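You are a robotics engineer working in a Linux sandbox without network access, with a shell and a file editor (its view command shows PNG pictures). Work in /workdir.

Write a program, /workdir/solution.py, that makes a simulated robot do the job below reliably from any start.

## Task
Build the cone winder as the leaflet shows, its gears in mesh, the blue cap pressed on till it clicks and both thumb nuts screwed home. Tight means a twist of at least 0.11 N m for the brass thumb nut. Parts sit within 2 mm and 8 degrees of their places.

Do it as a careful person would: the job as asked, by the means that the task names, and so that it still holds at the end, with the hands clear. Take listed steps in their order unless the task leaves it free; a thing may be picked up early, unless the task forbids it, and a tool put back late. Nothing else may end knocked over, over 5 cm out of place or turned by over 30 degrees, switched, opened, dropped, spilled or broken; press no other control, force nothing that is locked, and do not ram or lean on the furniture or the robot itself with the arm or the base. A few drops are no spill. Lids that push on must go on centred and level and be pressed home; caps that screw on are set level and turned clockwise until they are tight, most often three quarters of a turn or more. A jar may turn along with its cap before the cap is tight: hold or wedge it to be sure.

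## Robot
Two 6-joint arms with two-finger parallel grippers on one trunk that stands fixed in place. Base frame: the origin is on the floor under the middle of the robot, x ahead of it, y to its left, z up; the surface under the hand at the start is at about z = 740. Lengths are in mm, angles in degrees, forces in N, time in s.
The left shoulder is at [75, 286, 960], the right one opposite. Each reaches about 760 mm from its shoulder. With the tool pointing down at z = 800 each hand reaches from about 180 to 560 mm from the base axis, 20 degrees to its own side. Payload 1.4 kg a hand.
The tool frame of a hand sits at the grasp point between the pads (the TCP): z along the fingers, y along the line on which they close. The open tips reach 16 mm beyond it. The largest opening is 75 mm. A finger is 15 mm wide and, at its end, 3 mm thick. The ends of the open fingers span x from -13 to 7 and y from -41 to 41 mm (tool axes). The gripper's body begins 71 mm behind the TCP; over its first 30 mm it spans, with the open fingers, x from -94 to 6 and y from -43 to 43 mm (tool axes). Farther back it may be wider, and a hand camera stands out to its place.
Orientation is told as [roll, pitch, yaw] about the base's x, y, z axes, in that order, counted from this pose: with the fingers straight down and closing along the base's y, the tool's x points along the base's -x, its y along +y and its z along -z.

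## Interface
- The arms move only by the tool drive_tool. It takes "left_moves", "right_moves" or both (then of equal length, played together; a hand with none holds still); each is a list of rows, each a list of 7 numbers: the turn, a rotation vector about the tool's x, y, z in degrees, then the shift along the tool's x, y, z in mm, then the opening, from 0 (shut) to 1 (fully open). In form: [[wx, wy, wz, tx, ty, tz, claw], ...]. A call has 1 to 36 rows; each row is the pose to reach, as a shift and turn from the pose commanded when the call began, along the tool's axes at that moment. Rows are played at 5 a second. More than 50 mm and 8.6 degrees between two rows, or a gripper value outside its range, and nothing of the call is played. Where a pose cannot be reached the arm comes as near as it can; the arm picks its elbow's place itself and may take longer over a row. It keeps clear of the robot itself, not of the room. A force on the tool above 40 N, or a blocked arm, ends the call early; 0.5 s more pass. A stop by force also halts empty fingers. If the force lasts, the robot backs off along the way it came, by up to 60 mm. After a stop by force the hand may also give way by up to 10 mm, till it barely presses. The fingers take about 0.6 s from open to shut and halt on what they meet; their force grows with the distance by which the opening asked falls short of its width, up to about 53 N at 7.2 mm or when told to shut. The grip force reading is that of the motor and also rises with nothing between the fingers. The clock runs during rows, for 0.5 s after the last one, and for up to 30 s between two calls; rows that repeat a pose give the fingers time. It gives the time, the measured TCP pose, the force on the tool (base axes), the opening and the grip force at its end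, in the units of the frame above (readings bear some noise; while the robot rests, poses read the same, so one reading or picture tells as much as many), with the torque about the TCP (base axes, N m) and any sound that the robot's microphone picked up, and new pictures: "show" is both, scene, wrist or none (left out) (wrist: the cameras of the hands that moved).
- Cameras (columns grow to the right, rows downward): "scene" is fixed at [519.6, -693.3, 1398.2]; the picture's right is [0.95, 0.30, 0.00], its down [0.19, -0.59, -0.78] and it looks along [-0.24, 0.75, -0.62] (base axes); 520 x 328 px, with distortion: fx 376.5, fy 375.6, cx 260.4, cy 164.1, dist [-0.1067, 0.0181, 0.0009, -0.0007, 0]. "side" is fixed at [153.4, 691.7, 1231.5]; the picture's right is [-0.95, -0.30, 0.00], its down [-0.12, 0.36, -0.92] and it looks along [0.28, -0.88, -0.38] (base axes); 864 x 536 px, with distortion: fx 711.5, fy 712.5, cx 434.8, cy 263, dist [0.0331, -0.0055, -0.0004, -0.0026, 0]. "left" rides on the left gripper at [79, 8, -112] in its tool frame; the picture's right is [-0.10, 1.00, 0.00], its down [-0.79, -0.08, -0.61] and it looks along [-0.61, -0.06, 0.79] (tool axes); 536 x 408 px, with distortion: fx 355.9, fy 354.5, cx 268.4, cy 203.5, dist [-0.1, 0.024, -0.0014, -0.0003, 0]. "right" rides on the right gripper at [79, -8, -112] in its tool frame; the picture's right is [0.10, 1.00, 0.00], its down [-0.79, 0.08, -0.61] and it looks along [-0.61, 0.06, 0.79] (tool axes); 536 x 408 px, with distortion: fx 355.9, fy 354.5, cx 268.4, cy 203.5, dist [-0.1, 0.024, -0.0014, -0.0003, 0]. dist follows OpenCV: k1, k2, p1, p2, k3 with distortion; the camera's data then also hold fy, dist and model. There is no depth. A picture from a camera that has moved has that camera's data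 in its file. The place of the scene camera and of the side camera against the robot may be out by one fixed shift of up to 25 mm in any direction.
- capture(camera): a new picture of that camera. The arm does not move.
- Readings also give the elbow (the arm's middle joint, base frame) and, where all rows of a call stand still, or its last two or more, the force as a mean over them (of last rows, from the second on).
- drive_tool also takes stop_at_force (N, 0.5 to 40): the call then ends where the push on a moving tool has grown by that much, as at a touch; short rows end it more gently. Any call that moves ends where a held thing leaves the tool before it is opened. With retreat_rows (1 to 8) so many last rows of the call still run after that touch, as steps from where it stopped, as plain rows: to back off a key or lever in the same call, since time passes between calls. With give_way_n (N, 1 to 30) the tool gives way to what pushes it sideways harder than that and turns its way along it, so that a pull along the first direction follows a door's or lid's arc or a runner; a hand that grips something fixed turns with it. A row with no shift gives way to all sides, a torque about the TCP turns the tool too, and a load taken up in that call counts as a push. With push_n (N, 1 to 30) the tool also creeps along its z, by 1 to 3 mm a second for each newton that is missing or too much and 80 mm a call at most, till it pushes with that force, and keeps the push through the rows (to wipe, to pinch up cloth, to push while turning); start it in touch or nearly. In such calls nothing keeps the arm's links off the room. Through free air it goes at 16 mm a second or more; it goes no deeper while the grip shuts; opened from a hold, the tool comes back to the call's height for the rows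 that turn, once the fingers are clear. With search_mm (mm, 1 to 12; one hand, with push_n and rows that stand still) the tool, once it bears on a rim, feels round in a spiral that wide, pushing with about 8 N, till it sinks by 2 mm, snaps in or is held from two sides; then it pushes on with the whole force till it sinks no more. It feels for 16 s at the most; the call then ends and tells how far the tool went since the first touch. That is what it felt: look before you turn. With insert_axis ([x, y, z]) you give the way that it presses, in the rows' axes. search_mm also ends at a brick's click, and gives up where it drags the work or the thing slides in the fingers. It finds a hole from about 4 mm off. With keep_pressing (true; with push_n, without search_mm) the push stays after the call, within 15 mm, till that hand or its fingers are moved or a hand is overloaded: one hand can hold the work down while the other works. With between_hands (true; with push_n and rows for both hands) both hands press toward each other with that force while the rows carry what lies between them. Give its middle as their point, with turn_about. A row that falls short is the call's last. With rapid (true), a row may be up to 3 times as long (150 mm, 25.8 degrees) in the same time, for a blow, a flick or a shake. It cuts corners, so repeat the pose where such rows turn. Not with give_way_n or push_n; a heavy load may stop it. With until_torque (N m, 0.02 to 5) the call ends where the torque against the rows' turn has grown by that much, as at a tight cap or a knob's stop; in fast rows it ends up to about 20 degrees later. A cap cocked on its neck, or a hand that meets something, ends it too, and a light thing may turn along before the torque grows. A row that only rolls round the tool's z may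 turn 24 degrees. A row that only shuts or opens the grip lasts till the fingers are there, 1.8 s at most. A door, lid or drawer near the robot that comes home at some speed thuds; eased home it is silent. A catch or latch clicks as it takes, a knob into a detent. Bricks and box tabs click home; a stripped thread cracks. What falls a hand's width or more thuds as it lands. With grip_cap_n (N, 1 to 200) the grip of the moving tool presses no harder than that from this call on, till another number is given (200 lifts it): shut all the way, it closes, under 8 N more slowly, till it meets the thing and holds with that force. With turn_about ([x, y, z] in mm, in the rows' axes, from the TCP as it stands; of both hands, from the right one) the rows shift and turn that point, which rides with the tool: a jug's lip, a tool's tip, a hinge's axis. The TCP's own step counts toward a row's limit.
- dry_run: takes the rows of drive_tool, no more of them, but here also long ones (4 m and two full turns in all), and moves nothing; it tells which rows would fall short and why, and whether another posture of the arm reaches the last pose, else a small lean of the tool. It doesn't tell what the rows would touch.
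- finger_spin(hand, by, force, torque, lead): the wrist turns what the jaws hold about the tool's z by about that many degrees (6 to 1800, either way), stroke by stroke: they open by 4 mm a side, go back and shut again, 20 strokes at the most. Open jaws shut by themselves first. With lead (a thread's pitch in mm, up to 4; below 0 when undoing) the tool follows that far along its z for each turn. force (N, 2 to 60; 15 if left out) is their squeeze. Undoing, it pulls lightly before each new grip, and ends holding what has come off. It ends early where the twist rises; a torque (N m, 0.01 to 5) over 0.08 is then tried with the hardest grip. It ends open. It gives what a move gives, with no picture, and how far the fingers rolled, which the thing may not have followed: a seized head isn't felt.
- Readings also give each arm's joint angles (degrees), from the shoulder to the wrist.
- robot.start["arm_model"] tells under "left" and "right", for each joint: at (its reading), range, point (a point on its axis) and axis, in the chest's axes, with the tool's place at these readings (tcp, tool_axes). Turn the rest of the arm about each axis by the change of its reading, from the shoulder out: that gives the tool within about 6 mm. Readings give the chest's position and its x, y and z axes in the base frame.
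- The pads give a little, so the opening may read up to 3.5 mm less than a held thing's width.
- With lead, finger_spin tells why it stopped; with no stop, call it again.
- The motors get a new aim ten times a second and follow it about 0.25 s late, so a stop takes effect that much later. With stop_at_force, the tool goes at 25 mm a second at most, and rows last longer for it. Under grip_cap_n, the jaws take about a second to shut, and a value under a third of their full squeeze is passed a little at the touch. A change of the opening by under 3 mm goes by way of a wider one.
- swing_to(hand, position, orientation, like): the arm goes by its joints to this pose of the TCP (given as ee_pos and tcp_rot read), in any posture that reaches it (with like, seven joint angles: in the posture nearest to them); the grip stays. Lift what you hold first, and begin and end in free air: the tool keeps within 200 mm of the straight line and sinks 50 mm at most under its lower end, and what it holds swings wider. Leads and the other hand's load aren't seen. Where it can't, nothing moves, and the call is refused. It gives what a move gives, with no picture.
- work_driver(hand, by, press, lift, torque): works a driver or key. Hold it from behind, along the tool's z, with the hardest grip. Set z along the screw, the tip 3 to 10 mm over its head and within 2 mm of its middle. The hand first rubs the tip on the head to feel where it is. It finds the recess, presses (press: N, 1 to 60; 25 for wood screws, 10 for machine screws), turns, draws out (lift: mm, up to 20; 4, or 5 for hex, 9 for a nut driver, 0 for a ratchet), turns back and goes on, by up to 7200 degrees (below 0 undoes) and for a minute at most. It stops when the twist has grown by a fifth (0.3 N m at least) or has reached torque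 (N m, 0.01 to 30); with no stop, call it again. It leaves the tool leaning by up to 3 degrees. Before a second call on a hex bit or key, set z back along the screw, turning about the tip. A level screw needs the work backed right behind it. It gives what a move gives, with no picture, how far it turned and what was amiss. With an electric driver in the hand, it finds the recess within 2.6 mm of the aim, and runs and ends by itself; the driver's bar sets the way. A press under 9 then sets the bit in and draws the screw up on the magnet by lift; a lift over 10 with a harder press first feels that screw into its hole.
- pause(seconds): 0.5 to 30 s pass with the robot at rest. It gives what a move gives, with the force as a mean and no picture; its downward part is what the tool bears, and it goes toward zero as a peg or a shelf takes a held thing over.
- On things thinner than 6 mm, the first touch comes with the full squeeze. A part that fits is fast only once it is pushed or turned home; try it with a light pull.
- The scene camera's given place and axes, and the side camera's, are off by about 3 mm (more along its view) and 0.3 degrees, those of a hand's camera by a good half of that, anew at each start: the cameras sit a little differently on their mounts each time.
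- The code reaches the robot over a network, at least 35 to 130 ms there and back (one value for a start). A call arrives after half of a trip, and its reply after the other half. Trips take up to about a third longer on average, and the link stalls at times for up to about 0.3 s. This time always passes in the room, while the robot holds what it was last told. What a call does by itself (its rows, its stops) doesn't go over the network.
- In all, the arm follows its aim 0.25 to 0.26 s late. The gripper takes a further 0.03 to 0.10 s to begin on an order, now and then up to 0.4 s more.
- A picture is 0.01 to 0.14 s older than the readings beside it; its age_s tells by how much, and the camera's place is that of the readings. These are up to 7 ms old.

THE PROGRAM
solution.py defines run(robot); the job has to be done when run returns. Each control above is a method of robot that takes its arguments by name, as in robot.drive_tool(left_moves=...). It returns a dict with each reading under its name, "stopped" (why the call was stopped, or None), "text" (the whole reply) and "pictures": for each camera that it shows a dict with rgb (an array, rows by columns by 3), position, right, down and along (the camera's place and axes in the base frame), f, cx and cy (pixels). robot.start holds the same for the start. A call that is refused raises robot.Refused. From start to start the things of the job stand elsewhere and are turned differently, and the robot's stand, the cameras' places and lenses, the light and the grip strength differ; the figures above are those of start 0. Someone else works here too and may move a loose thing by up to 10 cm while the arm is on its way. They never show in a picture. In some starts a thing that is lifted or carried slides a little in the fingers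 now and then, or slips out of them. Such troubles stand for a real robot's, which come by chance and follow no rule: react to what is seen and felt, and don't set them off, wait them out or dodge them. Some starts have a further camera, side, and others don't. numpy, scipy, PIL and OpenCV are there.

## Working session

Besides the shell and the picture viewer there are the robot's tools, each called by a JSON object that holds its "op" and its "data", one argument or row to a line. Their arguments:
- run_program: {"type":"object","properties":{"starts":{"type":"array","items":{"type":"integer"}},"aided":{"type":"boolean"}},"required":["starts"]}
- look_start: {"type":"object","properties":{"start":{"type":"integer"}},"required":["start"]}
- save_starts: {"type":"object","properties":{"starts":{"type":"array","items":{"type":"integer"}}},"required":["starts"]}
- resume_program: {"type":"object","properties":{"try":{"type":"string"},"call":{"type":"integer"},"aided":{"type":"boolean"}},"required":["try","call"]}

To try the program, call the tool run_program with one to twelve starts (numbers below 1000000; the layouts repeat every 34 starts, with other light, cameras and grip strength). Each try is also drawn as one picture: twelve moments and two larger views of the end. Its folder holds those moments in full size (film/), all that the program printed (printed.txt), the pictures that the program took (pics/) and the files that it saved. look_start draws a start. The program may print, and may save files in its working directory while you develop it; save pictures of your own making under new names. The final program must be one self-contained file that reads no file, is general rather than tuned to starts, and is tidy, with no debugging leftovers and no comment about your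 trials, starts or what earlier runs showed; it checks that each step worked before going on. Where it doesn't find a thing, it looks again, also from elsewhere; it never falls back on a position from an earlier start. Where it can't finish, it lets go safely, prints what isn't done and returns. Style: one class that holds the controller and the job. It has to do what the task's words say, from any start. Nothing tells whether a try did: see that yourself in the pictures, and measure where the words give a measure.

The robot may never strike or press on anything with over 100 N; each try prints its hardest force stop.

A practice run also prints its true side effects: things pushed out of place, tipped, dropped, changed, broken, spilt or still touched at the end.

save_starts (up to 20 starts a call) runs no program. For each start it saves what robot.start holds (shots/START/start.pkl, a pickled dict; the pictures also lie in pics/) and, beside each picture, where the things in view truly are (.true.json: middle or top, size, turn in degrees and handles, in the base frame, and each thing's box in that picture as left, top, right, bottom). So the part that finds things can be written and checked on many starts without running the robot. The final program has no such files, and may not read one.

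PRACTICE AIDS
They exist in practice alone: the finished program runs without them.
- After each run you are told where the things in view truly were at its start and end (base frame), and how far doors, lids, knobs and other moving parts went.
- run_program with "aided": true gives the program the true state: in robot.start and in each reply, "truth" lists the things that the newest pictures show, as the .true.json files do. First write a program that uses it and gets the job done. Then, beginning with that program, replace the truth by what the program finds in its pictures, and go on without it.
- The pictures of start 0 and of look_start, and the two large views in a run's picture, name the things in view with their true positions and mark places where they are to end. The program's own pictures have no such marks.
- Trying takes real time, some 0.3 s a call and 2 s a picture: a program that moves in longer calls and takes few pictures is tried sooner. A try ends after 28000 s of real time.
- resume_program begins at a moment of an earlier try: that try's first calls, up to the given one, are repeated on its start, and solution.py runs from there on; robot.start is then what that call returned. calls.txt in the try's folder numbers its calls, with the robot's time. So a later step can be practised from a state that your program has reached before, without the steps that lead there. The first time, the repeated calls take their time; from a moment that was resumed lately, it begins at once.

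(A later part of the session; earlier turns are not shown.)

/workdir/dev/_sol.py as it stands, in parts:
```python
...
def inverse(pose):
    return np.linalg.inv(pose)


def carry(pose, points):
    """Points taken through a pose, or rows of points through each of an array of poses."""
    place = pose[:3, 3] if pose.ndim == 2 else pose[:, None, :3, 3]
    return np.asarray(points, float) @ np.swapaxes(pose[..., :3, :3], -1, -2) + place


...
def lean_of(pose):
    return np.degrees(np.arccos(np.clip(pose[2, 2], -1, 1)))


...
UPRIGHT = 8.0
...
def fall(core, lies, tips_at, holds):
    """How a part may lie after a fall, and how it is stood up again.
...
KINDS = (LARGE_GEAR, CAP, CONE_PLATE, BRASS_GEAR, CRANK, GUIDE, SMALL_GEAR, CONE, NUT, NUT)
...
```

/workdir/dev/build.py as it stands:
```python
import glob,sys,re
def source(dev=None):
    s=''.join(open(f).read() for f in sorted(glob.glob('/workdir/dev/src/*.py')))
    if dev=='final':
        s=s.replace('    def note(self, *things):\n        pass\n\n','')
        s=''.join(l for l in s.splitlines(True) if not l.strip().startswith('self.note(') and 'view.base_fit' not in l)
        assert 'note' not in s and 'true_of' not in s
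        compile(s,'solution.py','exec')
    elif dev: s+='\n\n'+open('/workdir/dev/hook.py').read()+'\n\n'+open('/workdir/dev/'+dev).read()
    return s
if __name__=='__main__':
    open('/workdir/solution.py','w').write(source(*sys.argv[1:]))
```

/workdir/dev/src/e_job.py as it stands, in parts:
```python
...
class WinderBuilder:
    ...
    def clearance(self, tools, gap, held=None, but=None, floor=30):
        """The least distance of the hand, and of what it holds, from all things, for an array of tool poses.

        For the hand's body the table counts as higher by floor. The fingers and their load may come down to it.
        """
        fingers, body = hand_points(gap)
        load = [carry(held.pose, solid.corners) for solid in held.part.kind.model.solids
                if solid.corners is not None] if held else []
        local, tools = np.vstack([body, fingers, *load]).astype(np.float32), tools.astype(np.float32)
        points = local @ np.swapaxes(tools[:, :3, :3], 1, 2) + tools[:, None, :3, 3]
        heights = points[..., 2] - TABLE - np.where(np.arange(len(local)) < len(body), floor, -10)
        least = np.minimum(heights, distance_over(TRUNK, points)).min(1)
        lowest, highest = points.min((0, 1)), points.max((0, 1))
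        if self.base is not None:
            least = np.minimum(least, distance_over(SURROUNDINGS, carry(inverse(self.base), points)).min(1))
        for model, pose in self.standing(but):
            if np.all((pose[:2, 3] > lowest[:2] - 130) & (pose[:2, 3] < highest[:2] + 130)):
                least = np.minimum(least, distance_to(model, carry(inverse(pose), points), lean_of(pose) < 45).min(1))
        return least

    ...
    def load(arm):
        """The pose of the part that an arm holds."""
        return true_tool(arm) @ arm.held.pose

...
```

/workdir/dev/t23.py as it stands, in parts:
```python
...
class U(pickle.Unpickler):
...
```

View /workdir/view/t.png

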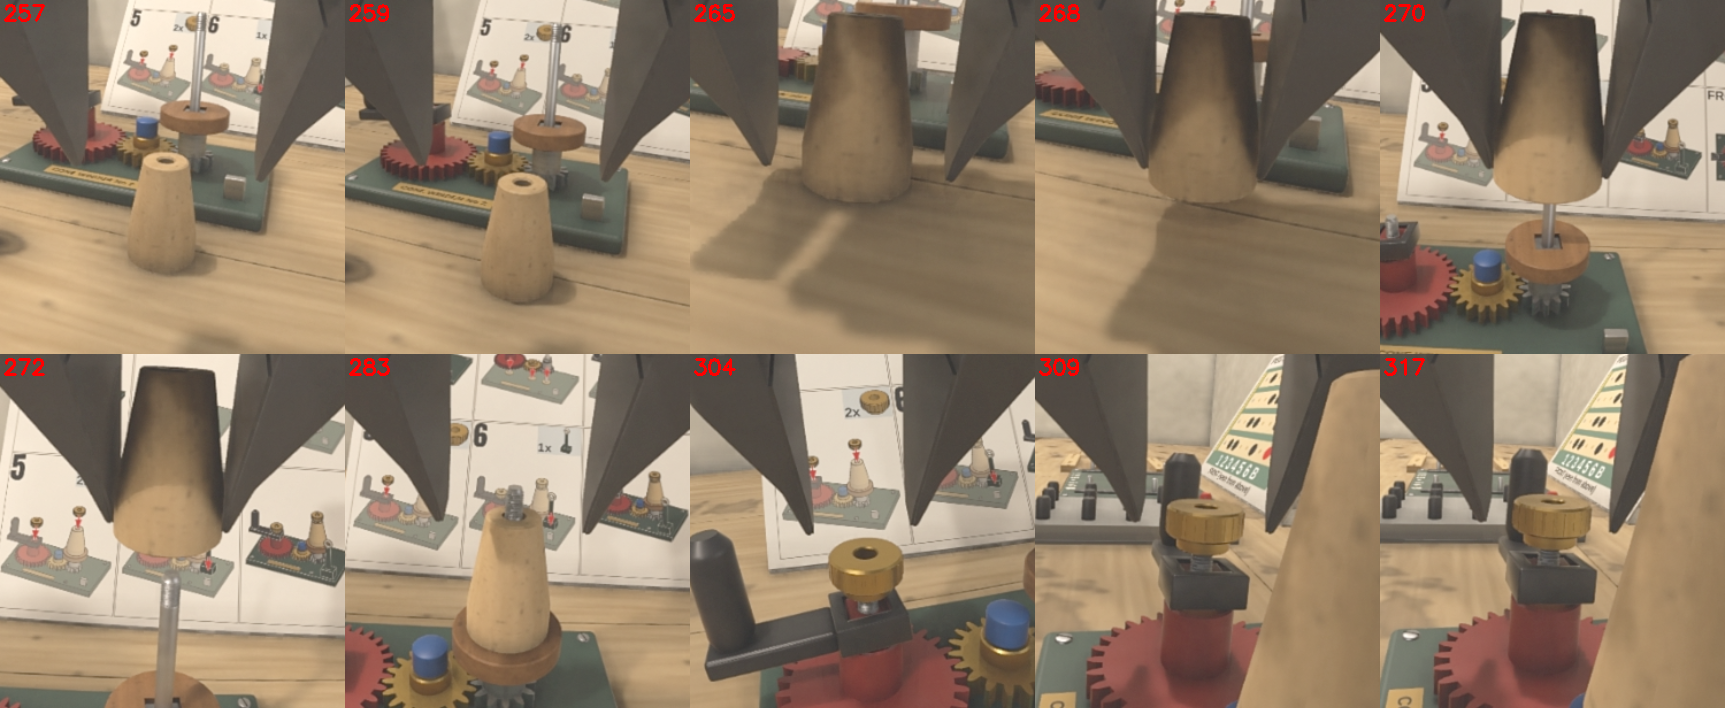

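{"op": "resume_program", "data": {
  "try": "039_start127",
  "call": 220
}}

```text
start 127: the program ran to its end; ended at 344 s after 0 calls; force stops 0; side effects: none; picture: runs/044_start127/film.png
truly, at the start (base frame, mm): large gear wheel middle [587.0, 165.0, 763.0], turned -91.0 degrees; brass gear wheel middle [591.0, -239.0, 749.0], turned -73.0 degrees; small gear wheel middle [501.0, -168.0, 762.0], turned -95.0 degrees; crank handle middle [474.0, 120.0, 766.0], turned -104.0 degrees; cone plate middle [402.0, -66.0, 746.0], turned -68.0 degrees; winding cone middle [366.0, -189.0, 770.0], turned -118.0 degrees; yarn guide middle [414.0, -260.0, 787.0], turned -88.0 degrees; brass thumb nut middle [416.0, 84.0, 747.0], turned -100.0 degrees; brass thumb nut middle [427.0, 25.0, 747.0], turned -116.0 degrees; blue cap middle [369.0, 115.0, 747.0], turned -84.0 degrees; black peg middle [480.0, 345.0, 761.0], turned -90.0 degrees; black peg middle [480.0, 305.0, 761.0], turned -90.0 degrees; black peg middle [520.0, 345.0, 761.0], turned -90.0 degrees; black peg middle [480.0, 265.0, 761.0], turned -90.0 degrees; black peg middle [520.0, 305.0, 761.0], turned -90.0 degrees; black peg middle [560.0, 345.0, 761.0], turned -90.0 degrees
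truly, at the end (base frame, mm): large gear wheel middle [565.0, 26.0, 779.0], turned -90.0 degrees; brass gear wheel middle [565.0, -35.0, 765.0], turned -114.0 degrees; small gear wheel middle [565.0, -73.0, 778.0], turned -86.0 degrees; crank handle middle [566.0, 52.0, 815.0], turned -90.0 degrees; cone plate middle [565.0, -73.0, 796.0], turned 4.0 degrees; winding cone middle [445.0, -88.0, 770.0], turned -89.0 degrees; yarn guide middle [414.0, -260.0, 787.0], turned -88.0 degrees; brass thumb nut middle [416.0, 84.0, 747.0], turned -100.0 degrees; brass thumb nut middle [427.0, 25.0, 747.0], turned -116.0 degrees; blue cap middle [565.0, -35.0, 782.0], turned -88.0 degrees; black peg middle [480.0, 345.0, 761.0], turned -90.0 degrees; black peg middle [480.0, 305.0, 761.0], turned -90.0 degrees; black peg middle [480.0, 265.0, 761.0], turned -90.0 degrees; black peg middle [520.0, 345.0, 761.0], turned -90.0 degrees; black peg middle [520.0, 305.0, 761.0], turned -90.0 degrees; black peg middle [520.0, 265.0, 761.0], turned -90.0 degrees
[] None [0.5, 0.1, 2.7] [438.3, -78.6, 762.9] 60.1
```

```bash
cd /workdir; cp dev/final_v3.py solution.py
```

```text
(no output)
```

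```bash
cd /workdir; python - <<'EOF'
L=[l.split() for l in open('runs/039_start127/calls.txt')]
t=0;out=[]
for n,s,_,name in L:
    out.append(('%s:'%n if name=='capture' else '')+('C\n' if name=='capture' else '%.1f'%(float(s)-t) if name=='drive_tool' else name)); t=float(s)
print(' '.join(out[440:]))
EOF
```

```text
1.0 1.0 443:C
 1.4 5.4 4.0 447:C
 1.2 1.4 1.0 451:C
 1.3 1.2 1.2 455:C
 2.4 457:C
 1.6 459:C
 1.3 1.0 1.0 1.2 1.8 0.9 1.0 1.4 468:C
 2.3 3.6 1.2 1.0 1.0 474:C
 1.0 1.0 2.0 4.2 1.3 4.2 0.9 1.0 483:C
 1.0 1.0 1.0 2.0 4.2 1.3 4.2 1.0 1.0 1.1 494:C
 1.1 0.9 1.0 2.0 4.2 0.8 4.4 1.0 1.0 1.0 505:C
 2.3 4.2 1.3 4.2 0.9 1.0 1.0 513:C
 2.2 4.4 0.8 4.2 1.0 1.0 1.0 521:C
 1.1 1.0 2.1 4.2 1.3 4.2 0.9 529:C
 1.1 2.1 4.4 0.8 4.2 1.1 1.0 1.0 538:C
 2.3 4.2 1.3 4.2 0.9 1.0 545:C
 2.4 4.2 1.3 4.2 1.0 1.0 1.0 553:C
 1.0 2.0 4.2 0.8 4.2 1.0 1.0 0.9 562:C
 2.2 4.2 1.3 4.2 1.0 568:C
 1.0 1.0 1.0 1.6 4.2 1.3 4.2 1.0 1.0 578:C
 1.1 1.6 4.1 1.4 4.1 1.0 585:C
 1.3 1.2 1.0 1.6 4.2 1.3 4.3 1.0 594:C
 1.1 1.6 4.2 1.4 4.2 1.0 601:C
 1.8 4.3 1.2 4.2 1.0 607:C
 1.0 1.0 1.1 2.0 2.6 0.8 2.0 0.9 616:C
 1.1 1.5 0.9 1.3 621:C
 1.5 9.7 2.1 625:C
 1.2 2.4 1.0 629:C
 1.0 1.2 632:C
 2.4 634:C
 2.8 1.2 1.8 1.2 1.0 1.3 1.8 1.1 1.0 1.0 2.2 646:C
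 7.0 648:C
 4.2
```

```bash
cd /workdir/dev; cat t22.py; tail -3 ex0.txt ex1.txt; ls -la ex0.pkl ex1.pkl
```

```text
import sys,glob,re,pickle,numpy as np
import build
exec(build.source())
KEY={'small gear':'small','brass gear':'brass g','large gear':'large','crank':'crank','cone plate':'cone p','blue cap':'blue','cone':'winding','thumb nut':'brass t','yarn guide':'yarn'}
def cases(d):
    L=open(d+'/log.txt').read().split('\n'); looks=[]; step=None
    for l in L:
        if '] STEP ' in l: step=l.split('STEP ')[1]; step='thumb nut' if step.startswith('nut') else step
        m=re.search(r'\]   look (\d+)',l)
        if m: looks.append(int(m.group(1)))
        m=re.search(r'examined (\d+) (\w+)',l)
        if m and int(m.group(1))>0: yield step,looks[-2],looks[-1],l
def load(V,log,n):
    v=V[n]; pic=log[v['call']][2]['pictures'][v['side']]
    view=make_view(pic,v['eye'],v['blockers']); view.on_base=v['on_base']; return view
if __name__=='__main__':
  out=[]
  runs=[d for d in sorted(glob.glob('../runs/0*')) if int(d.split('/')[-1][:3])>=29 and d.split('/')[-1][:3]!='037']
  for d in runs[int(sys.argv[1])::2]:
    try: C=[c for c in cases(d) if c[0] in KEY]
    except OSError: continue
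    if not C: continue
    V={v['n']:v for v in pickle.load(open(d+'/views.pkl','rb'))}; log=pickle.load(open(d+'/log.pkl','rb'))[1]
    for name,n1,n2,line in C[:14]:
        if n1 not in V or n2 not in V: continue
        kind=next(k for k in KINDS if k.name==name)
        v1,v2=load(V,log,n1),load(V,log,n2)
        pp=[p for k,p in V[n1]['parts'] if k==name and p is not None and p[2,3]<790]
        T=[t for t in V[n2]['truth'] if t['name'].startswith(KEY[name])]
        if not pp or not T: continue
        pose=min(pp,key=lambda p:min(np.linalg.norm(p[:2,3]-t['centre'][:2]) for t in T))
        core=carry(pose,kind.fall.core); t=min(T,key=lambda t:np.linalg.norm(core[:2]-t['centre'][:2]))
        things=[(next(kk for kk in KINDS if kk.name==k).model,p) for k,p in V[n1]['parts'] if p is not None and p is not pose]+[(BASE.model,V[n1]['base'])]
        s1,s2=known_scene(v1,things),known_scene(v2,things)
        grounds=[(core[:2],(35,35),level) for level in (TABLE,TABLE+PLATE)]
        G=[g for g in search_fallen(v1,kind,grounds,s1) if g.score>.28][:15]; rows=[]
        for g in G:
            c=judge(v2,kind,fit(v2,kind.model,g.pose,g.spread+spread_of(2,2,1.5,3,3,3),(8,5,3,2),s2.hulls),s2)
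            rows.append(dict(g=g,c=c))
        out.append(dict(run=d,n=(n1,n2),name=name,truth=t,rows=rows,on=(v1.on_base,v2.on_base),things=[(k,p) for k,p in V[n1]['parts'] if p is not None and p is not pose],base=V[n1]['base'],
            views=[dict(pic=log[V[n]['call']][2]['pictures'][V[n]['side']],eye=V[n]['eye'],blockers=V[n]['blockers']) for n in (n1,n2)]))
        print(d,name,n1,len(G),flush=True)
    del log
  pickle.dump(out,open('ex%s.pkl'%sys.argv[1],'wb'))
-rw-r--r-- 1 agent agent 63624086 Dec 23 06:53 ex0.pkl
-rw-r--r-- 1 agent agent 71639182 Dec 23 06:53 ex1.pkltail: option used in invalid context -- 3
```

```bash
cd /workdir/dev; cat > t29.py <<'EOF'
from t23 import *
E=sum([U(open('ex%d.pkl'%i,'rb')).load() for i in (0,1)],[])
K={k.name:k for k in KINDS}
def choose(e,pen=0,up=1.15,need=0.72,tol=3):
    kind=K[e['name']]; best,most=None,0
    for r in e['rows']:
        g,c=r['g'],r['c']; stands=lean_of(c.pose)<UPRIGHT
        d=np.linalg.norm(carry(g.pose,kind.fall.core)-carry(c.pose,kind.fall.core)); a=lean_of(inverse(g.pose)@c.pose)
        ev=(g.evidence+c.evidence)*(up if stands else 1)*np.exp(-pen*max(d-tol,0))
        if g.score+c.score>need and ev>most: best,most=r,ev
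    return best
def right(e,r):
    t=e['truth']
    if r is None: return None
    core=carry(r['c'].pose,K[e['name']].fall.core)
    if np.linalg.norm(core[:2]-t['centre'][:2])>35: return 'far'
    return abs(lean_of(r['c'].pose)-t['tilt'])<25
print(len(E))
from collections import Counter
for pen in (0,.03,.06,.1,.2):
  for up in (1,1.07,1.15,1.25):
    print(pen,up,Counter(right(e,choose(e,pen,up)) for e in E))
for e in E:
    r=choose(e)
    if right(e,r) is not True:
        print(e['run'][8:],e['name'],e['n'],e['on'],e['truth']['centre'],e['truth']['tilt'],right(e,r),[(round(lean_of(x['c'].pose)),round(x['g'].score,2),round(x['c'].score,2),round(x['g'].evidence+x['c'].evidence),round(np.linalg.norm(carry(x['g'].pose,K[e['name']].fall.core)-carry(x['c'].pose,K[e['name']].fall.core)),1)) for x in sorted(e['rows'],key=lambda x:-x['g'].evidence-x['c'].evidence)[:4]])
EOF
OMP_NUM_THREADS=1 python t29.py | sed 's/np.float64//g;s/np.float32//g' | cut -c1-260
```

```text
102
0 1 Counter({np.True_: 79, None: 21, 'far': 2})
0 1.07 Counter({np.True_: 78, None: 21, 'far': 2, np.False_: 1})
0 1.15 Counter({np.True_: 78, None: 21, 'far': 2, np.False_: 1})
0 1.25 Counter({np.True_: 76, None: 21, np.False_: 3, 'far': 2})
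0.03 1 Counter({np.True_: 79, None: 21, 'far': 2})
0.03 1.07 Counter({np.True_: 78, None: 21, 'far': 2, np.False_: 1})
0.03 1.15 Counter({np.True_: 78, None: 21, 'far': 2, np.False_: 1})
0.03 1.25 Counter({np.True_: 76, None: 21, np.False_: 3, 'far': 2})
0.06 1 Counter({np.True_: 79, None: 21, 'far': 2})
0.06 1.07 Counter({np.True_: 78, None: 21, 'far': 2, np.False_: 1})
0.06 1.15 Counter({np.True_: 78, None: 21, 'far': 2, np.False_: 1})
0.06 1.25 Counter({np.True_: 76, None: 21, np.False_: 3, 'far': 2})
0.1 1 Counter({np.True_: 79, None: 21, 'far': 2})
0.1 1.07 Counter({np.True_: 78, None: 21, 'far': 2, np.False_: 1})
0.1 1.15 Counter({np.True_: 78, None: 21, 'far': 2, np.False_: 1})
0.1 1.25 Counter({np.True_: 76, None: 21, np.False_: 3, 'far': 2})
0.2 1 Counter({np.True_: 79, None: 21, 'far': 2})
0.2 1.07 Counter({np.True_: 78, None: 21, 'far': 2, np.False_: 1})
0.2 1.15 Counter({np.True_: 78, None: 21, 'far': 2, np.False_: 1})
0.2 1.25 Counter({np.True_: 76, None: 21, np.False_: 3, 'far': 2})
031_start77 brass gear (16, 17) (True, True) [505.0, -60.0, 763.0] 180 True [(179, (0.39), (0.5), 36, (1.3)), (179, (0.39), (0.44), 32, (1.3)), (172, (0.35), (0.31), 17, (0.7)), (53, (0.35), (0.12), 4, (1.6))]
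031_start77 brass gear (23, 24) (True, True) [411.0, 113.0, 749.0] 180 True [(180, (0.87), (0.7), 178, (1.3)), (180, (0.87), (0.7), 177, (1.3)), (180, (0.87), (0.7), 177, (1.4)), (179, (0.82), (0.7), 170, (0.7))]
031_start77 brass gear (29, 30) (True, True) [415.0, 180.0, 749.0] 180 True [(180, (0.82), (0.77), 160, (1.2)), (180, (0.82), (0.77), 160, (1.2)), (180, (0.82), (0.77), 160, (1.2)), (180, (0.82), (0.77), 160, (1.2))]
031_start77 brass gear (35, 36) (True, True) [418.0, 180.0, 749.0] 180 True [(179, (0.81), (0.79), 162, (1.4)), (179, (0.81), (0.79), 162, (1.3)), (179, (0.81), (0.79), 162, (1.3)), (179, (0.68), (0.79), 142, (2.6))]
031_start77 brass gear (41, 42) (True, True) [325.0, -55.0, 749.0] 180 True [(180, (0.74), (0.72), 142, (1.0)), (180, (0.74), (0.72), 140, (1.0)), (180, (0.74), (0.72), 140, (1.0)), (180, (0.74), (0.72), 140, (1.0))]
031_start77 brass gear (47, 48) (False, False) [282.0, 159.0, 749.0] 180 True [(179, (0.9), (0.76), 175, (3.0)), (179, (0.9), (0.75), 174, (3.0)), (179, (0.9), (0.75), 174, (3.0)), (179, (0.9), (0.72), 171, (3.0))]
032_start83 large gear (21, 22) (True, True) [535.0, 125.0, 763.0] 0 True [(0, (0.68), (0.66), 261, (0.3)), (19, (0.29), (0.34), 37, (1.0)), (125, (0.29), (0.24), 6, (1.6))]
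033_start99 thumb nut (55, 56) (True, True) [385.0, -22.0, 747.0] 0 True [(1, (0.64), (0.64), 56, (1.7)), (14, (0.46), (0.51), 33, (1.5)), (161, (0.45), (0.45), 30, (2.5)), (177, (0.42), (0.35), 18, (1.5))]
038_start114 small gear (12, 13) (True, True) [470.0, -170.0, 762.0] 0 True [(1, (0.58), (0.54), 111, (0.3)), (20, (0.35), (0.3), 23, (0.6)), (19, (0.3), (0.26), 9, (1.0)), (19, (0.3), (0.24), 6, (1.2))]
038_start114 crank (39, 40) (False, True) [291.0, 81.0, 766.0] 0 True [(0, (0.47), (0.6), 97, (3.5))]
038_start114 blue cap (60, 61) (True, True) [420.0, 125.0, 747.0] 0 True [(0, (0.88), (0.86), 51, (1.3)), (180, (0.7), (0.7), 49, (1.2)), (23, (0.53), (0.61), 23, (1.2)), (78, (0.5), (0.49), 21, (1.2))]
038_start114 cone (82, 83) (True, False) [395.0, -63.0, 757.0] 99 True [(99, (0.51), (0.57), 72, (1.5)), (84, (0.35), (0.24), 11, (0.5)), (48, (0.3), (0.19), 1, (1.2)), (47, (0.3), (0.11), -4, (1.7))]
038_start114 cone (88, 89) (False, False) [339.0, -83.0, 757.0] 99 True [(98, (0.55), (0.51), 68, (1.8)), (90, (0.49), (0.28), 33, (1.6)), (96, (0.41), (0.16), 7, (1.3)), (90, (0.32), (0.18), 0, (1.4))]
038_start114 cone (94, 95) (False, True) [349.0, -118.0, 770.0] 0 True [(1, (0.38), (0.47), 33, (1.7)), (41, (0.29), (0.17), -3, (0.9)), (101, (0.28), (0.06), -9, (1.5))]
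038_start114 thumb nut (116, 117) (True, True) [406.0, -13.0, 747.0] 0 True [(1, (0.59), (0.61), 49, (0.9)), (9, (0.53), (0.49), 37, (1.1)), (180, (0.42), (0.4), 21, (1.3)), (178, (0.43), (0.38), 20, (1.1))]
038_start114 thumb nut (124, 125) (True, True) [447.0, 2.0, 752.0] 90 True [(90, (0.42), (0.3), 14, (0.4)), (120, (0.28), (0.25), 2, (1.9)), (89, (0.29), (0.17), -3, (1.7))]
038_start114 thumb nut (130, 131) (False, True) [311.0, -90.0, 747.0] 0 True [(5, (0.53), (0.59), 39, (1.1)), (4, (0.5), (0.65), 38, (1.4)), (169, (0.39), (0.39), 18, (0.5)), (160, (0.35), (0.34), 12, (1.7))]
038_start114 yarn guide (144, 145) (True, True) [464.0, -223.0, 753.0] 94 True [(94, (0.6), (0.73), 105, (0.2)), (94, (0.59), (0.72), 104, (0.5)), (94, (0.37), (0.53), 51, (2.9)), (94, (0.33), (0.37), 25, (0.4))]
038_start114 yarn guide (150, 151) (True, True) [468.0, -176.0, 787.0] 0 True [(1, (0.74), (0.74), 100, (0.8)), (3, (0.39), (0.45), 37, (4.0)), (7, (0.39), (0.39), 24, (1.1)), (79, (0.36), (0.33), 12, (0.8))]
038_start116 small gear (11, 12) (True, True) [424.0, -207.0, 762.0] 0 True [(1, (0.59), (0.58), 116, (0.4)), (16, (0.3), (0.29), 14, (0.4)), (17, (0.29), (0.28), 11, (1.3)), (2, (0.35), (0.21), 10, (1.4))]
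038_start116 large gear (30, 31) (True, True) [490.0, 179.0, 763.0] 0 True [(0, (0.59), (0.57), 189, (0.7)), (18, (0.3), (0.3), 26, (1.8)), (15, (0.29), (0.3), 25, (1.1)), (130, (0.29), (0.13), -12, (1.3))]
038_start116 crank (80, 81) (False, False) [508.0, 87.0, 763.0] 98 far [(98, (0.61), (0.22), 53, (1.7)), (100, (0.58), (0.22), 43, (1.6)), (97, (0.38), (0.25), 23, (2.1)), (13, (0.45), (0.18), 18, (1.5))]
038_start116 crank (98, 99) (False, False) [508.0, 87.0, 763.0] 98 None [(101, (0.31), (0.31), 20, (1.5)), (92, (0.29), (0.27), 9, (1.7)), (39, (0.34), (0.13), -4, (0.9))]
038_start116 crank (127, 128) (True, True) [508.0, 87.0, 763.0] 98 None [(141, (0.31), (0.23), 3, (1.8)), (39, (0.33), (0.18), 2, (0.6)), (41, (0.45), (0.07), -4, (0.2)), (39, (0.34), (0.11), -5, (0.8))]
038_start116 cone (156, 157) (True, True) [322.0, -150.0, 757.0] 99 None [(99, (0.29), (0.04), -17, (0.5))]
038_start116 cone (159, 160) (True, True) [322.0, -150.0, 757.0] 99 True [(100, (0.64), (0.55), 68, (1.0)), (99, (0.55), (0.54), 58, (3.6)), (100, (0.47), (0.11), 11, (0.7)), (99, (0.44), (0.09), 9, (0.7))]
038_start116 cone (165, 166) (True, True) [313.0, -124.0, 770.0] 0 True [(2, (0.56), (0.58), 57, (1.4)), (21, (0.31), (0.12), -4, (1.2)), (87, (0.33), (0.1), -5, (0.8)), (80, (0.31), (0.09), -8, (1.1))]
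038_start116 thumb nut (181, 182) (True, True) [251.0, 27.0, 747.0] 0 None []
038_start116 thumb nut (198, 199) (True, True) [272.0, 4.0, 747.0] 180 False [(175, (0.47), (0.53), 31, (1.3)), (1, (0.45), (0.53), 31, (2.0)), (125, (0.43), (0.28), 16, (1.3)), (172, (0.43), (0.26), 16, (0.7))]
038_start116 yarn guide (211, 212) (True, True) [481.0, -230.0, 787.0] 0 True [(1, (0.7), (0.7), 91, (1.1)), (10, (0.36), (0.44), 25, (2.1)), (6, (0.34), (0.34), 20, (3.2)), (80, (0.34), (0.34), 16, (1.2))]
038_start118 small gear (11, 12) (True, True) [384.0, -250.0, 762.0] 0 True [(1, (0.64), (0.57), 120, (0.1)), (1, (0.58), (0.57), 111, (3.3)), (13, (0.31), (0.23), 6, (1.1))]
038_start118 brass gear (30, 31) (True, True) [584.0, 17.0, 749.0] 180 True [(180, (0.65), (0.64), 110, (0.5)), (1, (0.51), (0.51), 84, (1.7)), (1, (0.43), (0.48), 66, (4.9)), (178, (0.44), (0.45), 58, (3.4))]
038_start118 brass gear (36, 37) (False, False) [296.0, 167.0, 749.0] 180 True [(179, (0.77), (0.25), 82, (1.2)), (179, (0.77), (0.24), 81, (1.2)), (179, (0.76), (0.25), 80, (1.2)), (179, (0.76), (0.24), 79, (1.2))]
038_start118 brass gear (42, 43) (False, True) [315.0, 101.0, 749.0] 180 True [(179, (0.7), (0.26), 62, (1.3)), (179, (0.69), (0.27), 61, (1.3)), (1, (0.46), (0.21), 26, (1.7)), (2, (0.45), (0.21), 26, (0.8))]
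038_start118 brass gear (48, 49) (False, False) [315.0, 127.0, 764.0] 90 None [(89, (0.35), (0.16), 5, (1.1))]
038_start118 brass gear (54, 55) (False, True) [315.0, 127.0, 764.0] 90 None [(89, (0.33), (0.22), 12, (0.8)), (88, (0.34), (0.19), 8, (1.2))]
038_start118 brass gear (88, 89) (False, False) [315.0, 127.0, 764.0] 90 None [(86, (0.4), (0.24), 25, (1.7)), (88, (0.33), (0.18), 2, (0.4))]
038_start118 brass gear (96, 97) (False, True) [315.0, 127.0, 764.0] 90 None [(89, (0.4), (0.18), 16, (0.2)), (87, (0.32), (0.19), 5, (1.5))]
038_start118 brass gear (130, 131) (False, True) [315.0, 127.0, 764.0] 90 None [(89, (0.36), (0.19), 11, (1.3)), (92, (0.32), (0.17), 0, (0.6))]
038_start120 small gear (13, 14) (True, True) [503.0, -171.0, 762.0] 0 True [(1, (0.59), (0.53), 100, (1.0)), (16, (0.29), (0.27), 9, (0.8))]
038_start120 crank (39, 40) (False, True) [306.0, 93.0, 752.0] 93 True [(93, (0.46), (0.58), 99, (2.1)), (91, (0.32), (0.22), 11, (1.1)), (88, (0.29), (0.0), -35, (0.6))]
038_start120 crank (47, 48) (True, True) [373.0, 151.0, 752.0] 93 True [(94, (0.52), (0.47), 98, (2.2)), (93, (0.37), (0.2), 16, (1.0)), (41, (0.29), (0.01), -8, (0.5)), (40, (0.28), (0.03), -10, (2.3))]
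038_start120 crank (55, 56) (True, True) [325.0, -34.0, 766.0] 0 True [(1, (0.45), (0.48), 72, (0.8)), (2, (0.34), (0.25), 19, (2.9)), (42, (0.36), (0.22), 16, (1.8)), (17, (0.38), (0.12), 11, (0.7))]
038_start120 blue cap (71, 72) (True, True) [341.0, 55.0, 747.0] 0 True [(1, (0.81), (0.8), 50, (1.0)), (179, (0.64), (0.65), 46, (0.9)), (24, (0.49), (0.49), 19, (1.4)), (78, (0.43), (0.44), 17, (1.9))]
038_start120 cone plate (86, 87) (True, False) [349.0, -93.0, 746.0] 0 True [(3, (0.5), (0.47), 60, (0.9)), (16, (0.43), (0.3), 25, (1.2)), (3, (0.32), (0.25), 9, (1.7)), (28, (0.37), (0.19), 5, (2.1))]
038_start120 cone (103, 104) (True, True) [482.0, -242.0, 757.0] 99 True [(99, (0.62), (0.63), 89, (0.7)), (96, (0.35), (0.45), 35, (6.6)), (99, (0.41), (0.13), 6, (1.4)), (88, (0.28), (0.21), 0, (1.3))]
038_start120 cone (109, 110) (True, False) [431.0, -289.0, 757.0] 99 True [(98, (0.55), (0.46), 59, (2.6)), (89, (0.42), (0.19), 13, (2.6)), (88, (0.37), (0.15), 1, (2.4)), (97, (0.41), (0.09), 1, (1.9))]
038_start120 cone (115, 116) (True, False) [412.0, -269.0, 770.0] 0 True [(2, (0.45), (0.36), 27, (2.3)), (17, (0.3), (0.14), -4, (1.0)), (78, (0.34), (0.16), -4, (1.3)), (99, (0.28), (0.17), -4, (0.7))]
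031_start76 small gear (12, 13) (True, True) [387.0, -185.0, 762.0] 0 True [(0, (0.63), (0.53), 101, (0.3)), (16, (0.32), (0.3), 18, (1.7)), (2, (0.41), (0.18), 17, (0.6)), (21, (0.36), (0.22), 11, (1.3))]
031_start76 crank (35, 36) (True, True) [349.0, 193.0, 766.0] 0 True [(0, (0.6), (0.76), 163, (0.8)), (19, (0.33), (0.0), -22, (2.4)), (21, (0.33), (0.0), -24, (0.9)), (39, (0.32), (0.0), -26, (1.5))]
031_start76 cone (62, 63) (False, True) [297.0, -168.0, 757.0] 99 True [(95, (0.73), (0.68), 79, (2.2)), (112, (0.45), (0.24), 19, (2.3)), (86, (0.33), (0.34), 16, (4.0)), (95, (0.35), (0.12), 0, (1.8))]
031_start76 cone (68, 69) (True, True) [316.0, -213.0, 757.0] 99 True [(101, (0.65), (0.59), 64, (1.1)), (101, (0.57), (0.59), 57, (3.7)), (101, (0.47), (0.3), 26, (1.6)), (84, (0.32), (0.2), 4, (3.0))]
031_start76 cone (74, 75) (True, True) [340.0, -236.0, 770.0] 0 True [(2, (0.63), (0.56), 62, (0.5)), (14, (0.39), (0.35), 24, (3.2)), (4, (0.4), (0.29), 19, (1.5)), (16, (0.31), (0.27), 6, (1.4))]
031_start76 thumb nut (86, 87) (True, True) [256.0, 57.0, 747.0] 0 True [(5, (0.36), (0.5), 24, (0.8)), (160, (0.28), (0.25), 4, (0.8)), (94, (0.28), (0.12), -5, (1.2))]
031_start76 thumb nut (98, 99) (True, True) [303.0, 47.0, 747.0] 0 True [(1, (0.52), (0.53), 34, (1.7)), (18, (0.54), (0.39), 22, (0.7)), (176, (0.43), (0.35), 20, (2.6)), (153, (0.39), (0.38), 18, (1.2))]
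031_start76 yarn guide (110, 111) (True, True) [408.0, -219.0, 787.0] 0 True [(0, (0.74), (0.74), 98, (0.6)), (3, (0.45), (0.58), 55, (9.0)), (6, (0.39), (0.42), 32, (1.4)), (5, (0.29), (0.36), 18, (5.6))]
033_start98 large gear (21, 22) (True, True) [515.0, -24.0, 779.0] 0 True [(12, (0.37), (0.39), 71, (1.5)), (12, (0.3), (0.35), 41, (0.7)), (13, (0.29), (0.31), 28, (0.5))]
033_start98 large gear (27, 28) (True, True) [335.0, 40.0, 763.0] 0 True [(1, (0.58), (0.61), 207, (0.4))]
036_start111 large gear (22, 23) (True, True) [503.0, 91.0, 773.0] 17 True [(16, (0.61), (0.62), 232, (0.5)), (16, (0.59), (0.61), 219, (0.5)), (16, (0.28), (0.42), 62, (0.3)), (9, (0.32), (0.33), 44, (1.4))]
038_start115 small gear (13, 14) (True, True) [445.0, -227.0, 762.0] 0 True [(1, (0.64), (0.62), 126, (0.7)), (1, (0.59), (0.47), 93, (2.5)), (18, (0.35), (0.26), 16, (1.1)), (19, (0.29), (0.26), 7, (0.8))]
038_start115 crank (40, 41) (True, True) [358.0, 179.0, 766.0] 0 True [(0, (0.53), (0.62), 162, (1.1)), (19, (0.39), (0.07), -21, (1.3)), (39, (0.34), (0.06), -30, (1.1)), (15, (0.28), (0.08), -46, (1.9))]
038_start115 blue cap (56, 57) (True, True) [324.0, 89.0, 747.0] 0 True [(1, (0.85), (0.83), 53, (0.1)), (1, (0.84), (0.84), 53, (0.5)), (179, (0.67), (0.68), 49, (0.5)), (79, (0.57), (0.51), 26, (0.9))]
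038_start115 cone (78, 79) (True, False) [323.0, -206.0, 770.0] 0 True [(1, (0.49), (0.44), 36, (2.8)), (45, (0.43), (0.11), -3, (0.5)), (49, (0.35), (0.12), -4, (2.4))]
038_start115 thumb nut (102, 103) (True, True) [347.0, -37.0, 747.0] 0 True [(1, (0.6), (0.56), 47, (0.5)), (11, (0.45), (0.49), 29, (1.4)), (162, (0.39), (0.32), 17, (2.0)), (5, (0.42), (0.25), 13, (1.8))]
038_start115 yarn guide (115, 116) (True, True) [319.0, -127.0, 787.0] 0 True [(1, (0.76), (0.75), 101, (0.5)), (2, (0.45), (0.5), 47, (4.5)), (3, (0.32), (0.37), 20, (0.9)), (6, (0.32), (0.4), 20, (1.7))]
038_start117 small gear (12, 13) (True, True) [384.0, -100.0, 754.0] 104 True [(105, (0.62), (0.56), 127, (1.1)), (104, (0.55), (0.5), 91, (1.1)), (105, (0.43), (0.55), 87, (3.3)), (104, (0.39), (0.36), 46, (2.3))]
038_start117 small gear (18, 19) (True, True) [396.0, -86.0, 762.0] 0 True [(0, (0.67), (0.61), 131, (0.4)), (19, (0.34), (0.34), 27, (0.8)), (179, (0.32), (0.3), 21, (1.1)), (20, (0.34), (0.28), 18, (0.2))]
038_start117 brass gear (32, 33) (True, True) [515.0, -152.0, 758.0] 22 True [(22, (0.65), (0.68), 169, (0.5)), (22, (0.65), (0.68), 169, (0.5)), (158, (0.67), (0.74), 153, (0.3)), (158, (0.67), (0.73), 151, (0.3))]
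038_start117 crank (63, 64) (True, True) [482.0, 166.0, 766.0] 0 True [(1, (0.54), (0.59), 143, (1.2)), (19, (0.33), (0.1), -21, (2.3)), (21, (0.29), (0.07), -36, (1.2))]
038_start117 blue cap (82, 83) (True, True) [496.0, 0.0, 773.0] 0 True [(5, (0.46), (0.41), 11, (1.6)), (4, (0.45), (0.36), 10, (1.8)), (43, (0.37), (0.34), 6, (1.1)), (176, (0.35), (0.28), 5, (1.8))]
038_start117 cone (111, 112) (True, True) [358.0, -35.0, 757.0] 99 far [(82, (0.55), (0.38), 28, (3.6)), (80, (0.43), (0.36), 24, (3.1)), (85, (0.4), (0.37), 18, (1.9)), (94, (0.47), (0.21), 10, (2.8))]
038_start117 thumb nut (120, 121) (True, True) [300.0, -2.0, 747.0] 0 True [(1, (0.32), (0.5), 22, (1.4)), (177, (0.29), (0.32), 9, (2.0)), (157, (0.34), (0.25), 6, (0.9)), (18, (0.3), (0.26), 4, (0.7))]
038_start117 yarn guide (142, 143) (True, True) [405.0, -131.0, 753.0] 94 True [(94, (0.56), (0.7), 94, (0.9)), (93, (0.56), (0.69), 94, (3.3)), (86, (0.43), (0.36), 40, (2.3)), (85, (0.36), (0.39), 35, (2.3))]
038_start117 yarn guide (148, 149) (True, True) [455.0, -176.0, 787.0] 0 True [(0, (0.76), (0.79), 107, (0.4)), (3, (0.5), (0.59), 64, (5.6)), (11, (0.36), (0.38), 20, (1.0)), (94, (0.34), (0.3), 10, (2.7))]
038_start119 small gear (11, 12) (True, True) [387.0, -209.0, 762.0] 0 True [(0, (0.66), (0.65), 141, (0.8)), (177, (0.34), (0.27), 19, (0.3)), (2, (0.35), (0.23), 15, (0.8)), (21, (0.28), (0.22), 0, (1.1))]
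038_start119 brass gear (25, 26) (True, True) [597.0, -3.0, 749.0] 180 True [(180, (0.62), (0.33), 55, (0.4)), (0, (0.49), (0.3), 45, (0.7)), (178, (0.5), (0.27), 38, (1.2)), (2, (0.44), (0.25), 32, (1.8))]
038_start119 brass gear (35, 36) (False, True) [294.0, 147.0, 749.0] 180 True [(180, (0.78), (0.75), 153, (3.1)), (180, (0.78), (0.75), 153, (3.1)), (180, (0.77), (0.74), 152, (3.1)), (180, (0.71), (0.74), 142, (1.6))]
038_start119 brass gear (41, 42) (True, True) [344.0, 35.0, 749.0] 180 True [(180, (0.82), (0.79), 182, (0.8)), (180, (0.82), (0.79), 182, (0.8)), (180, (0.82), (0.79), 182, (0.8)), (180, (0.65), (0.79), 159, (4.8))]
038_start119 brass gear (47, 48) (True, True) [340.0, -203.0, 764.0] 90 None [(94, (0.39), (0.14), 10, (1.8)), (90, (0.4), (0.13), 8, (0.4)), (64, (0.38), (0.13), 7, (1.0)), (60, (0.39), (0.11), 4, (1.3))]
038_start119 brass gear (52, 53) (True, True) [340.0, -203.0, 764.0] 90 None [(99, (0.31), (0.14), -10, (0.8)), (94, (0.31), (0.09), -17, (0.3))]
038_start119 brass gear (58, 59) (True, True) [259.0, -31.0, 749.0] 0 None [(1, (0.67), (0.0), 38, (0.9)), (1, (0.67), (0.0), 37, (1.1)), (179, (0.7), (0.0), 31, (0.3)), (5, (0.41), (0.0), -11, (1.7))]
038_start119 brass gear (63, 64) (True, True) [259.0, -31.0, 749.0] 0 None [(1, (0.64), (0.0), 39, (1.2)), (1, (0.62), (0.0), 34, (1.0)), (177, (0.68), (0.0), 34, (1.3)), (2, (0.34), (0.05), -17, (0.6))]
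038_start119 brass gear (68, 69) (True, True) [259.0, -31.0, 749.0] 0 None [(0, (0.63), (0.04), 26, (0.6)), (179, (0.59), (0.0), 7, (0.6)), (9, (0.46), (0.03), -7, (1.0)), (9, (0.45), (0.03), -8, (0.9))]
038_start119 brass gear (74, 75) (True, True) [259.0, -31.0, 749.0] 0 None [(1, (0.68), (0.0), 42, (1.2)), (1, (0.54), (0.0), 16, (0.7)), (8, (0.44), (0.0), -6, (1.3)), (7, (0.37), (0.04), -11, (0.8))]
038_start119 brass gear (80, 81) (True, False) [259.0, -31.0, 749.0] 0 None [(0, (0.71), (0.0), 44, (0.1)), (3, (0.49), (0.0), 13, (0.0)), (9, (0.48), (0.0), 7, (0.0)), (15, (0.45), (0.0), 2, (0.1))]
038_start119 brass gear (90, 91) (True, True) [293.0, -92.0, 751.0] 173 True [(173, (0.81), (0.78), 166, (0.7)), (173, (0.82), (0.75), 161, (0.7)), (173, (0.77), (0.76), 156, (0.4)), (7, (0.58), (0.57), 125, (0.5))]
038_start119 brass gear (98, 99) (True, True) [293.0, -92.0, 751.0] 173 True [(173, (0.85), (0.74), 166, (1.0)), (7, (0.6), (0.54), 125, (0.7)), (5, (0.33), (0.25), 14, (2.3)), (166, (0.34), (0.26), 12, (0.4))]
038_start119 brass gear (104, 105) (True, True) [347.0, -183.0, 764.0] 90 True [(93, (0.37), (0.37), 46, (1.1)), (62, (0.49), (0.18), 27, (1.2)), (62, (0.47), (0.18), 25, (1.4)), (61, (0.45), (0.16), 17, (0.5))]
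038_start121 small gear (15, 16) (True, True) [542.0, -243.0, 754.0] 104 True [(104, (0.56), (0.68), 132, (0.3)), (104, (0.56), (0.68), 132, (0.3)), (104, (0.3), (0.65), 87, (1.8)), (100, (0.37), (0.28), 27, (0.8))]
038_start121 small gear (21, 22) (True, True) [401.0, -204.0, 754.0] 104 True [(104, (0.57), (0.59), 131, (0.6)), (104, (0.49), (0.59), 118, (0.9)), (100, (0.34), (0.33), 34, (1.0)), (99, (0.39), (0.15), 8, (1.7))]
038_start121 small gear (27, 28) (True, True) [398.0, -226.0, 762.0] 0 True [(0, (0.58), (0.54), 111, (0.9)), (3, (0.47), (0.28), 43, (1.7)), (20, (0.35), (0.29), 21, (1.2)), (19, (0.33), (0.29), 18, (0.9))]
038_start121 crank (54, 55) (True, True) [437.0, 29.0, 752.0] 93 True [(93, (0.62), (0.59), 146, (1.1)), (141, (0.39), (0.3), 34, (2.0)), (41, (0.28), (0.18), -2, (0.8)), (18, (0.35), (0.07), -13, (0.4))]
038_start121 crank (62, 63) (True, True) [312.0, -54.0, 766.0] 0 True [(1, (0.44), (0.45), 66, (2.0)), (4, (0.32), (0.16), 4, (2.5)), (14, (0.29), (0.14), -5, (1.5)), (22, (0.29), (0.03), -15, (0.6))]
038_start121 blue cap (80, 81) (True, True) [496.0, -80.0, 773.0] 0 None [(46, (0.33), (0.37), 6, (1.3)), (34, (0.36), (0.3), 5, (0.6)), (56, (0.33), (0.16), -1, (0.3))]
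038_start121 blue cap (110, 111) (True, True) [496.0, -80.0, 773.0] 0 None [(47, (0.37), (0.33), 7, (0.9)), (16, (0.34), (0.31), 5, (1.0)), (43, (0.31), (0.3), 4, (0.2)), (4, (0.3), (0.23), 1, (0.7))]
038_start121 blue cap (123, 124) (True, True) [496.0, -80.0, 773.0] 0 None [(44, (0.32), (0.38), 6, (1.2)), (90, (0.28), (0.29), 3, (0.7))]
038_start121 blue cap (152, 153) (True, True) [496.0, -80.0, 773.0] 0 None [(25, (0.36), (0.3), 5, (0.9)), (136, (0.31), (0.3), 3, (0.5)), (51, (0.33), (0.26), 2, (0.5))]
038_start121 cone (177, 178) (False, True) [261.0, -134.0, 757.0] 100 True [(97, (0.66), (0.45), 54, (2.0)), (97, (0.64), (0.45), 52, (0.8)), (106, (0.43), (0.2), 13, (3.7)), (89, (0.37), (0.12), 4, (1.4))]
038_start121 cone (183, 184) (False, True) [335.0, -154.0, 757.0] 99 True [(95, (0.58), (0.5), 64, (0.5)), (98, (0.61), (0.47), 55, (0.7)), (99, (0.44), (0.09), 0, (0.8)), (98, (0.39), (0.09), -5, (2.4))]
038_start121 cone (189, 190) (True, True) [309.0, 46.0, 770.0] 0 True [(2, (0.65), (0.53), 61, (0.5)), (13, (0.41), (0.41), 26, (1.4)), (4, (0.39), (0.28), 17, (3.4)), (50, (0.38), (0.29), 16, (1.9))]
038_start121 thumb nut (202, 203) (True, True) [315.0, -90.0, 747.0] 0 None []
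038_start121 thumb nut (215, 216) (True, True) [385.0, -82.0, 747.0] 0 True [(2, (0.51), (0.58), 41, (1.5)), (13, (0.57), (0.38), 29, (0.5)), (150, (0.36), (0.34), 15, (2.1)), (36, (0.41), (0.24), 10, (1.0))]
```

```bash
cd /workdir/dev; python build.py final; cp ../solution.py final_v3.py; diff final_v2.py final_v3.py; awk 'length>120' ../solution.py; python -m pyflakes ../solution.py 2>&1 | head
```

```text
1365c1365,1366
<             found = [result for result in sightings if result.kind is part.kind and self.is_free(result.pose[:3, 3])]
---
>             found = [Record(pose=result.pose, score=result.score * self.credit(part, result.pose[:2, 3]))
>                      for result in sightings if result.kind is part.kind]
1373,1375c1374,1385
<     def is_free(self, place):
<         return all(distance_over(model, carry(inverse(pose), [[*place[:2], TABLE - 50]]))[0] > 4
<                    for model, pose in self.standing())
---
>     def credit(self, part, place):
>         """How much a sighting of a part counts.
> 
>         Nothing where another thing stands; little where the part was sought in vain, or on the leaflet's pictures.
>         """
>         def within(model, pose):
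>             return distance_over(model, carry(inverse(pose), [[*place, TABLE - 50]]))[0] < 4
> 
>         if any(within(model, pose) for model, pose in self.standing()):
>             return 0.0
>         in_vain = part.last_place is not None and np.linalg.norm(place - part.last_place) < 15
>         return 0.45 if in_vain or within(SURROUNDINGS, self.base) else 1.0
1421c1431,1432
<             axes = turn([0, 0, heading])
---
>             axes, overhang = turn([0, 0, heading]), held.part.kind.height - held.grip.at[2]
>             slides = (-3, 0, 3, 6, 10, 14, *(np.arange(18, overhang - 8, 4) if result.support < 0.3 else ()))
1423c1434
<                       for pose, ahead, down, swing in product(twisted, (-3, 3), (-3, 0, 3, 6, 10, 14), (-10, 0, 10))]
---
>                       for pose, ahead, down, swing in product(twisted, (-3, 3), slides, (-10, 0, 10))]
1552a1564
>                 part.last_place, part.pose = part.pose[:2, 3], None
1624c1636
<         self.travel(arm, over)
---
>         self.travel(arm, self.tool_at(arm, goal, seat.top + 14))
python3.13: No module named pyflakes
```

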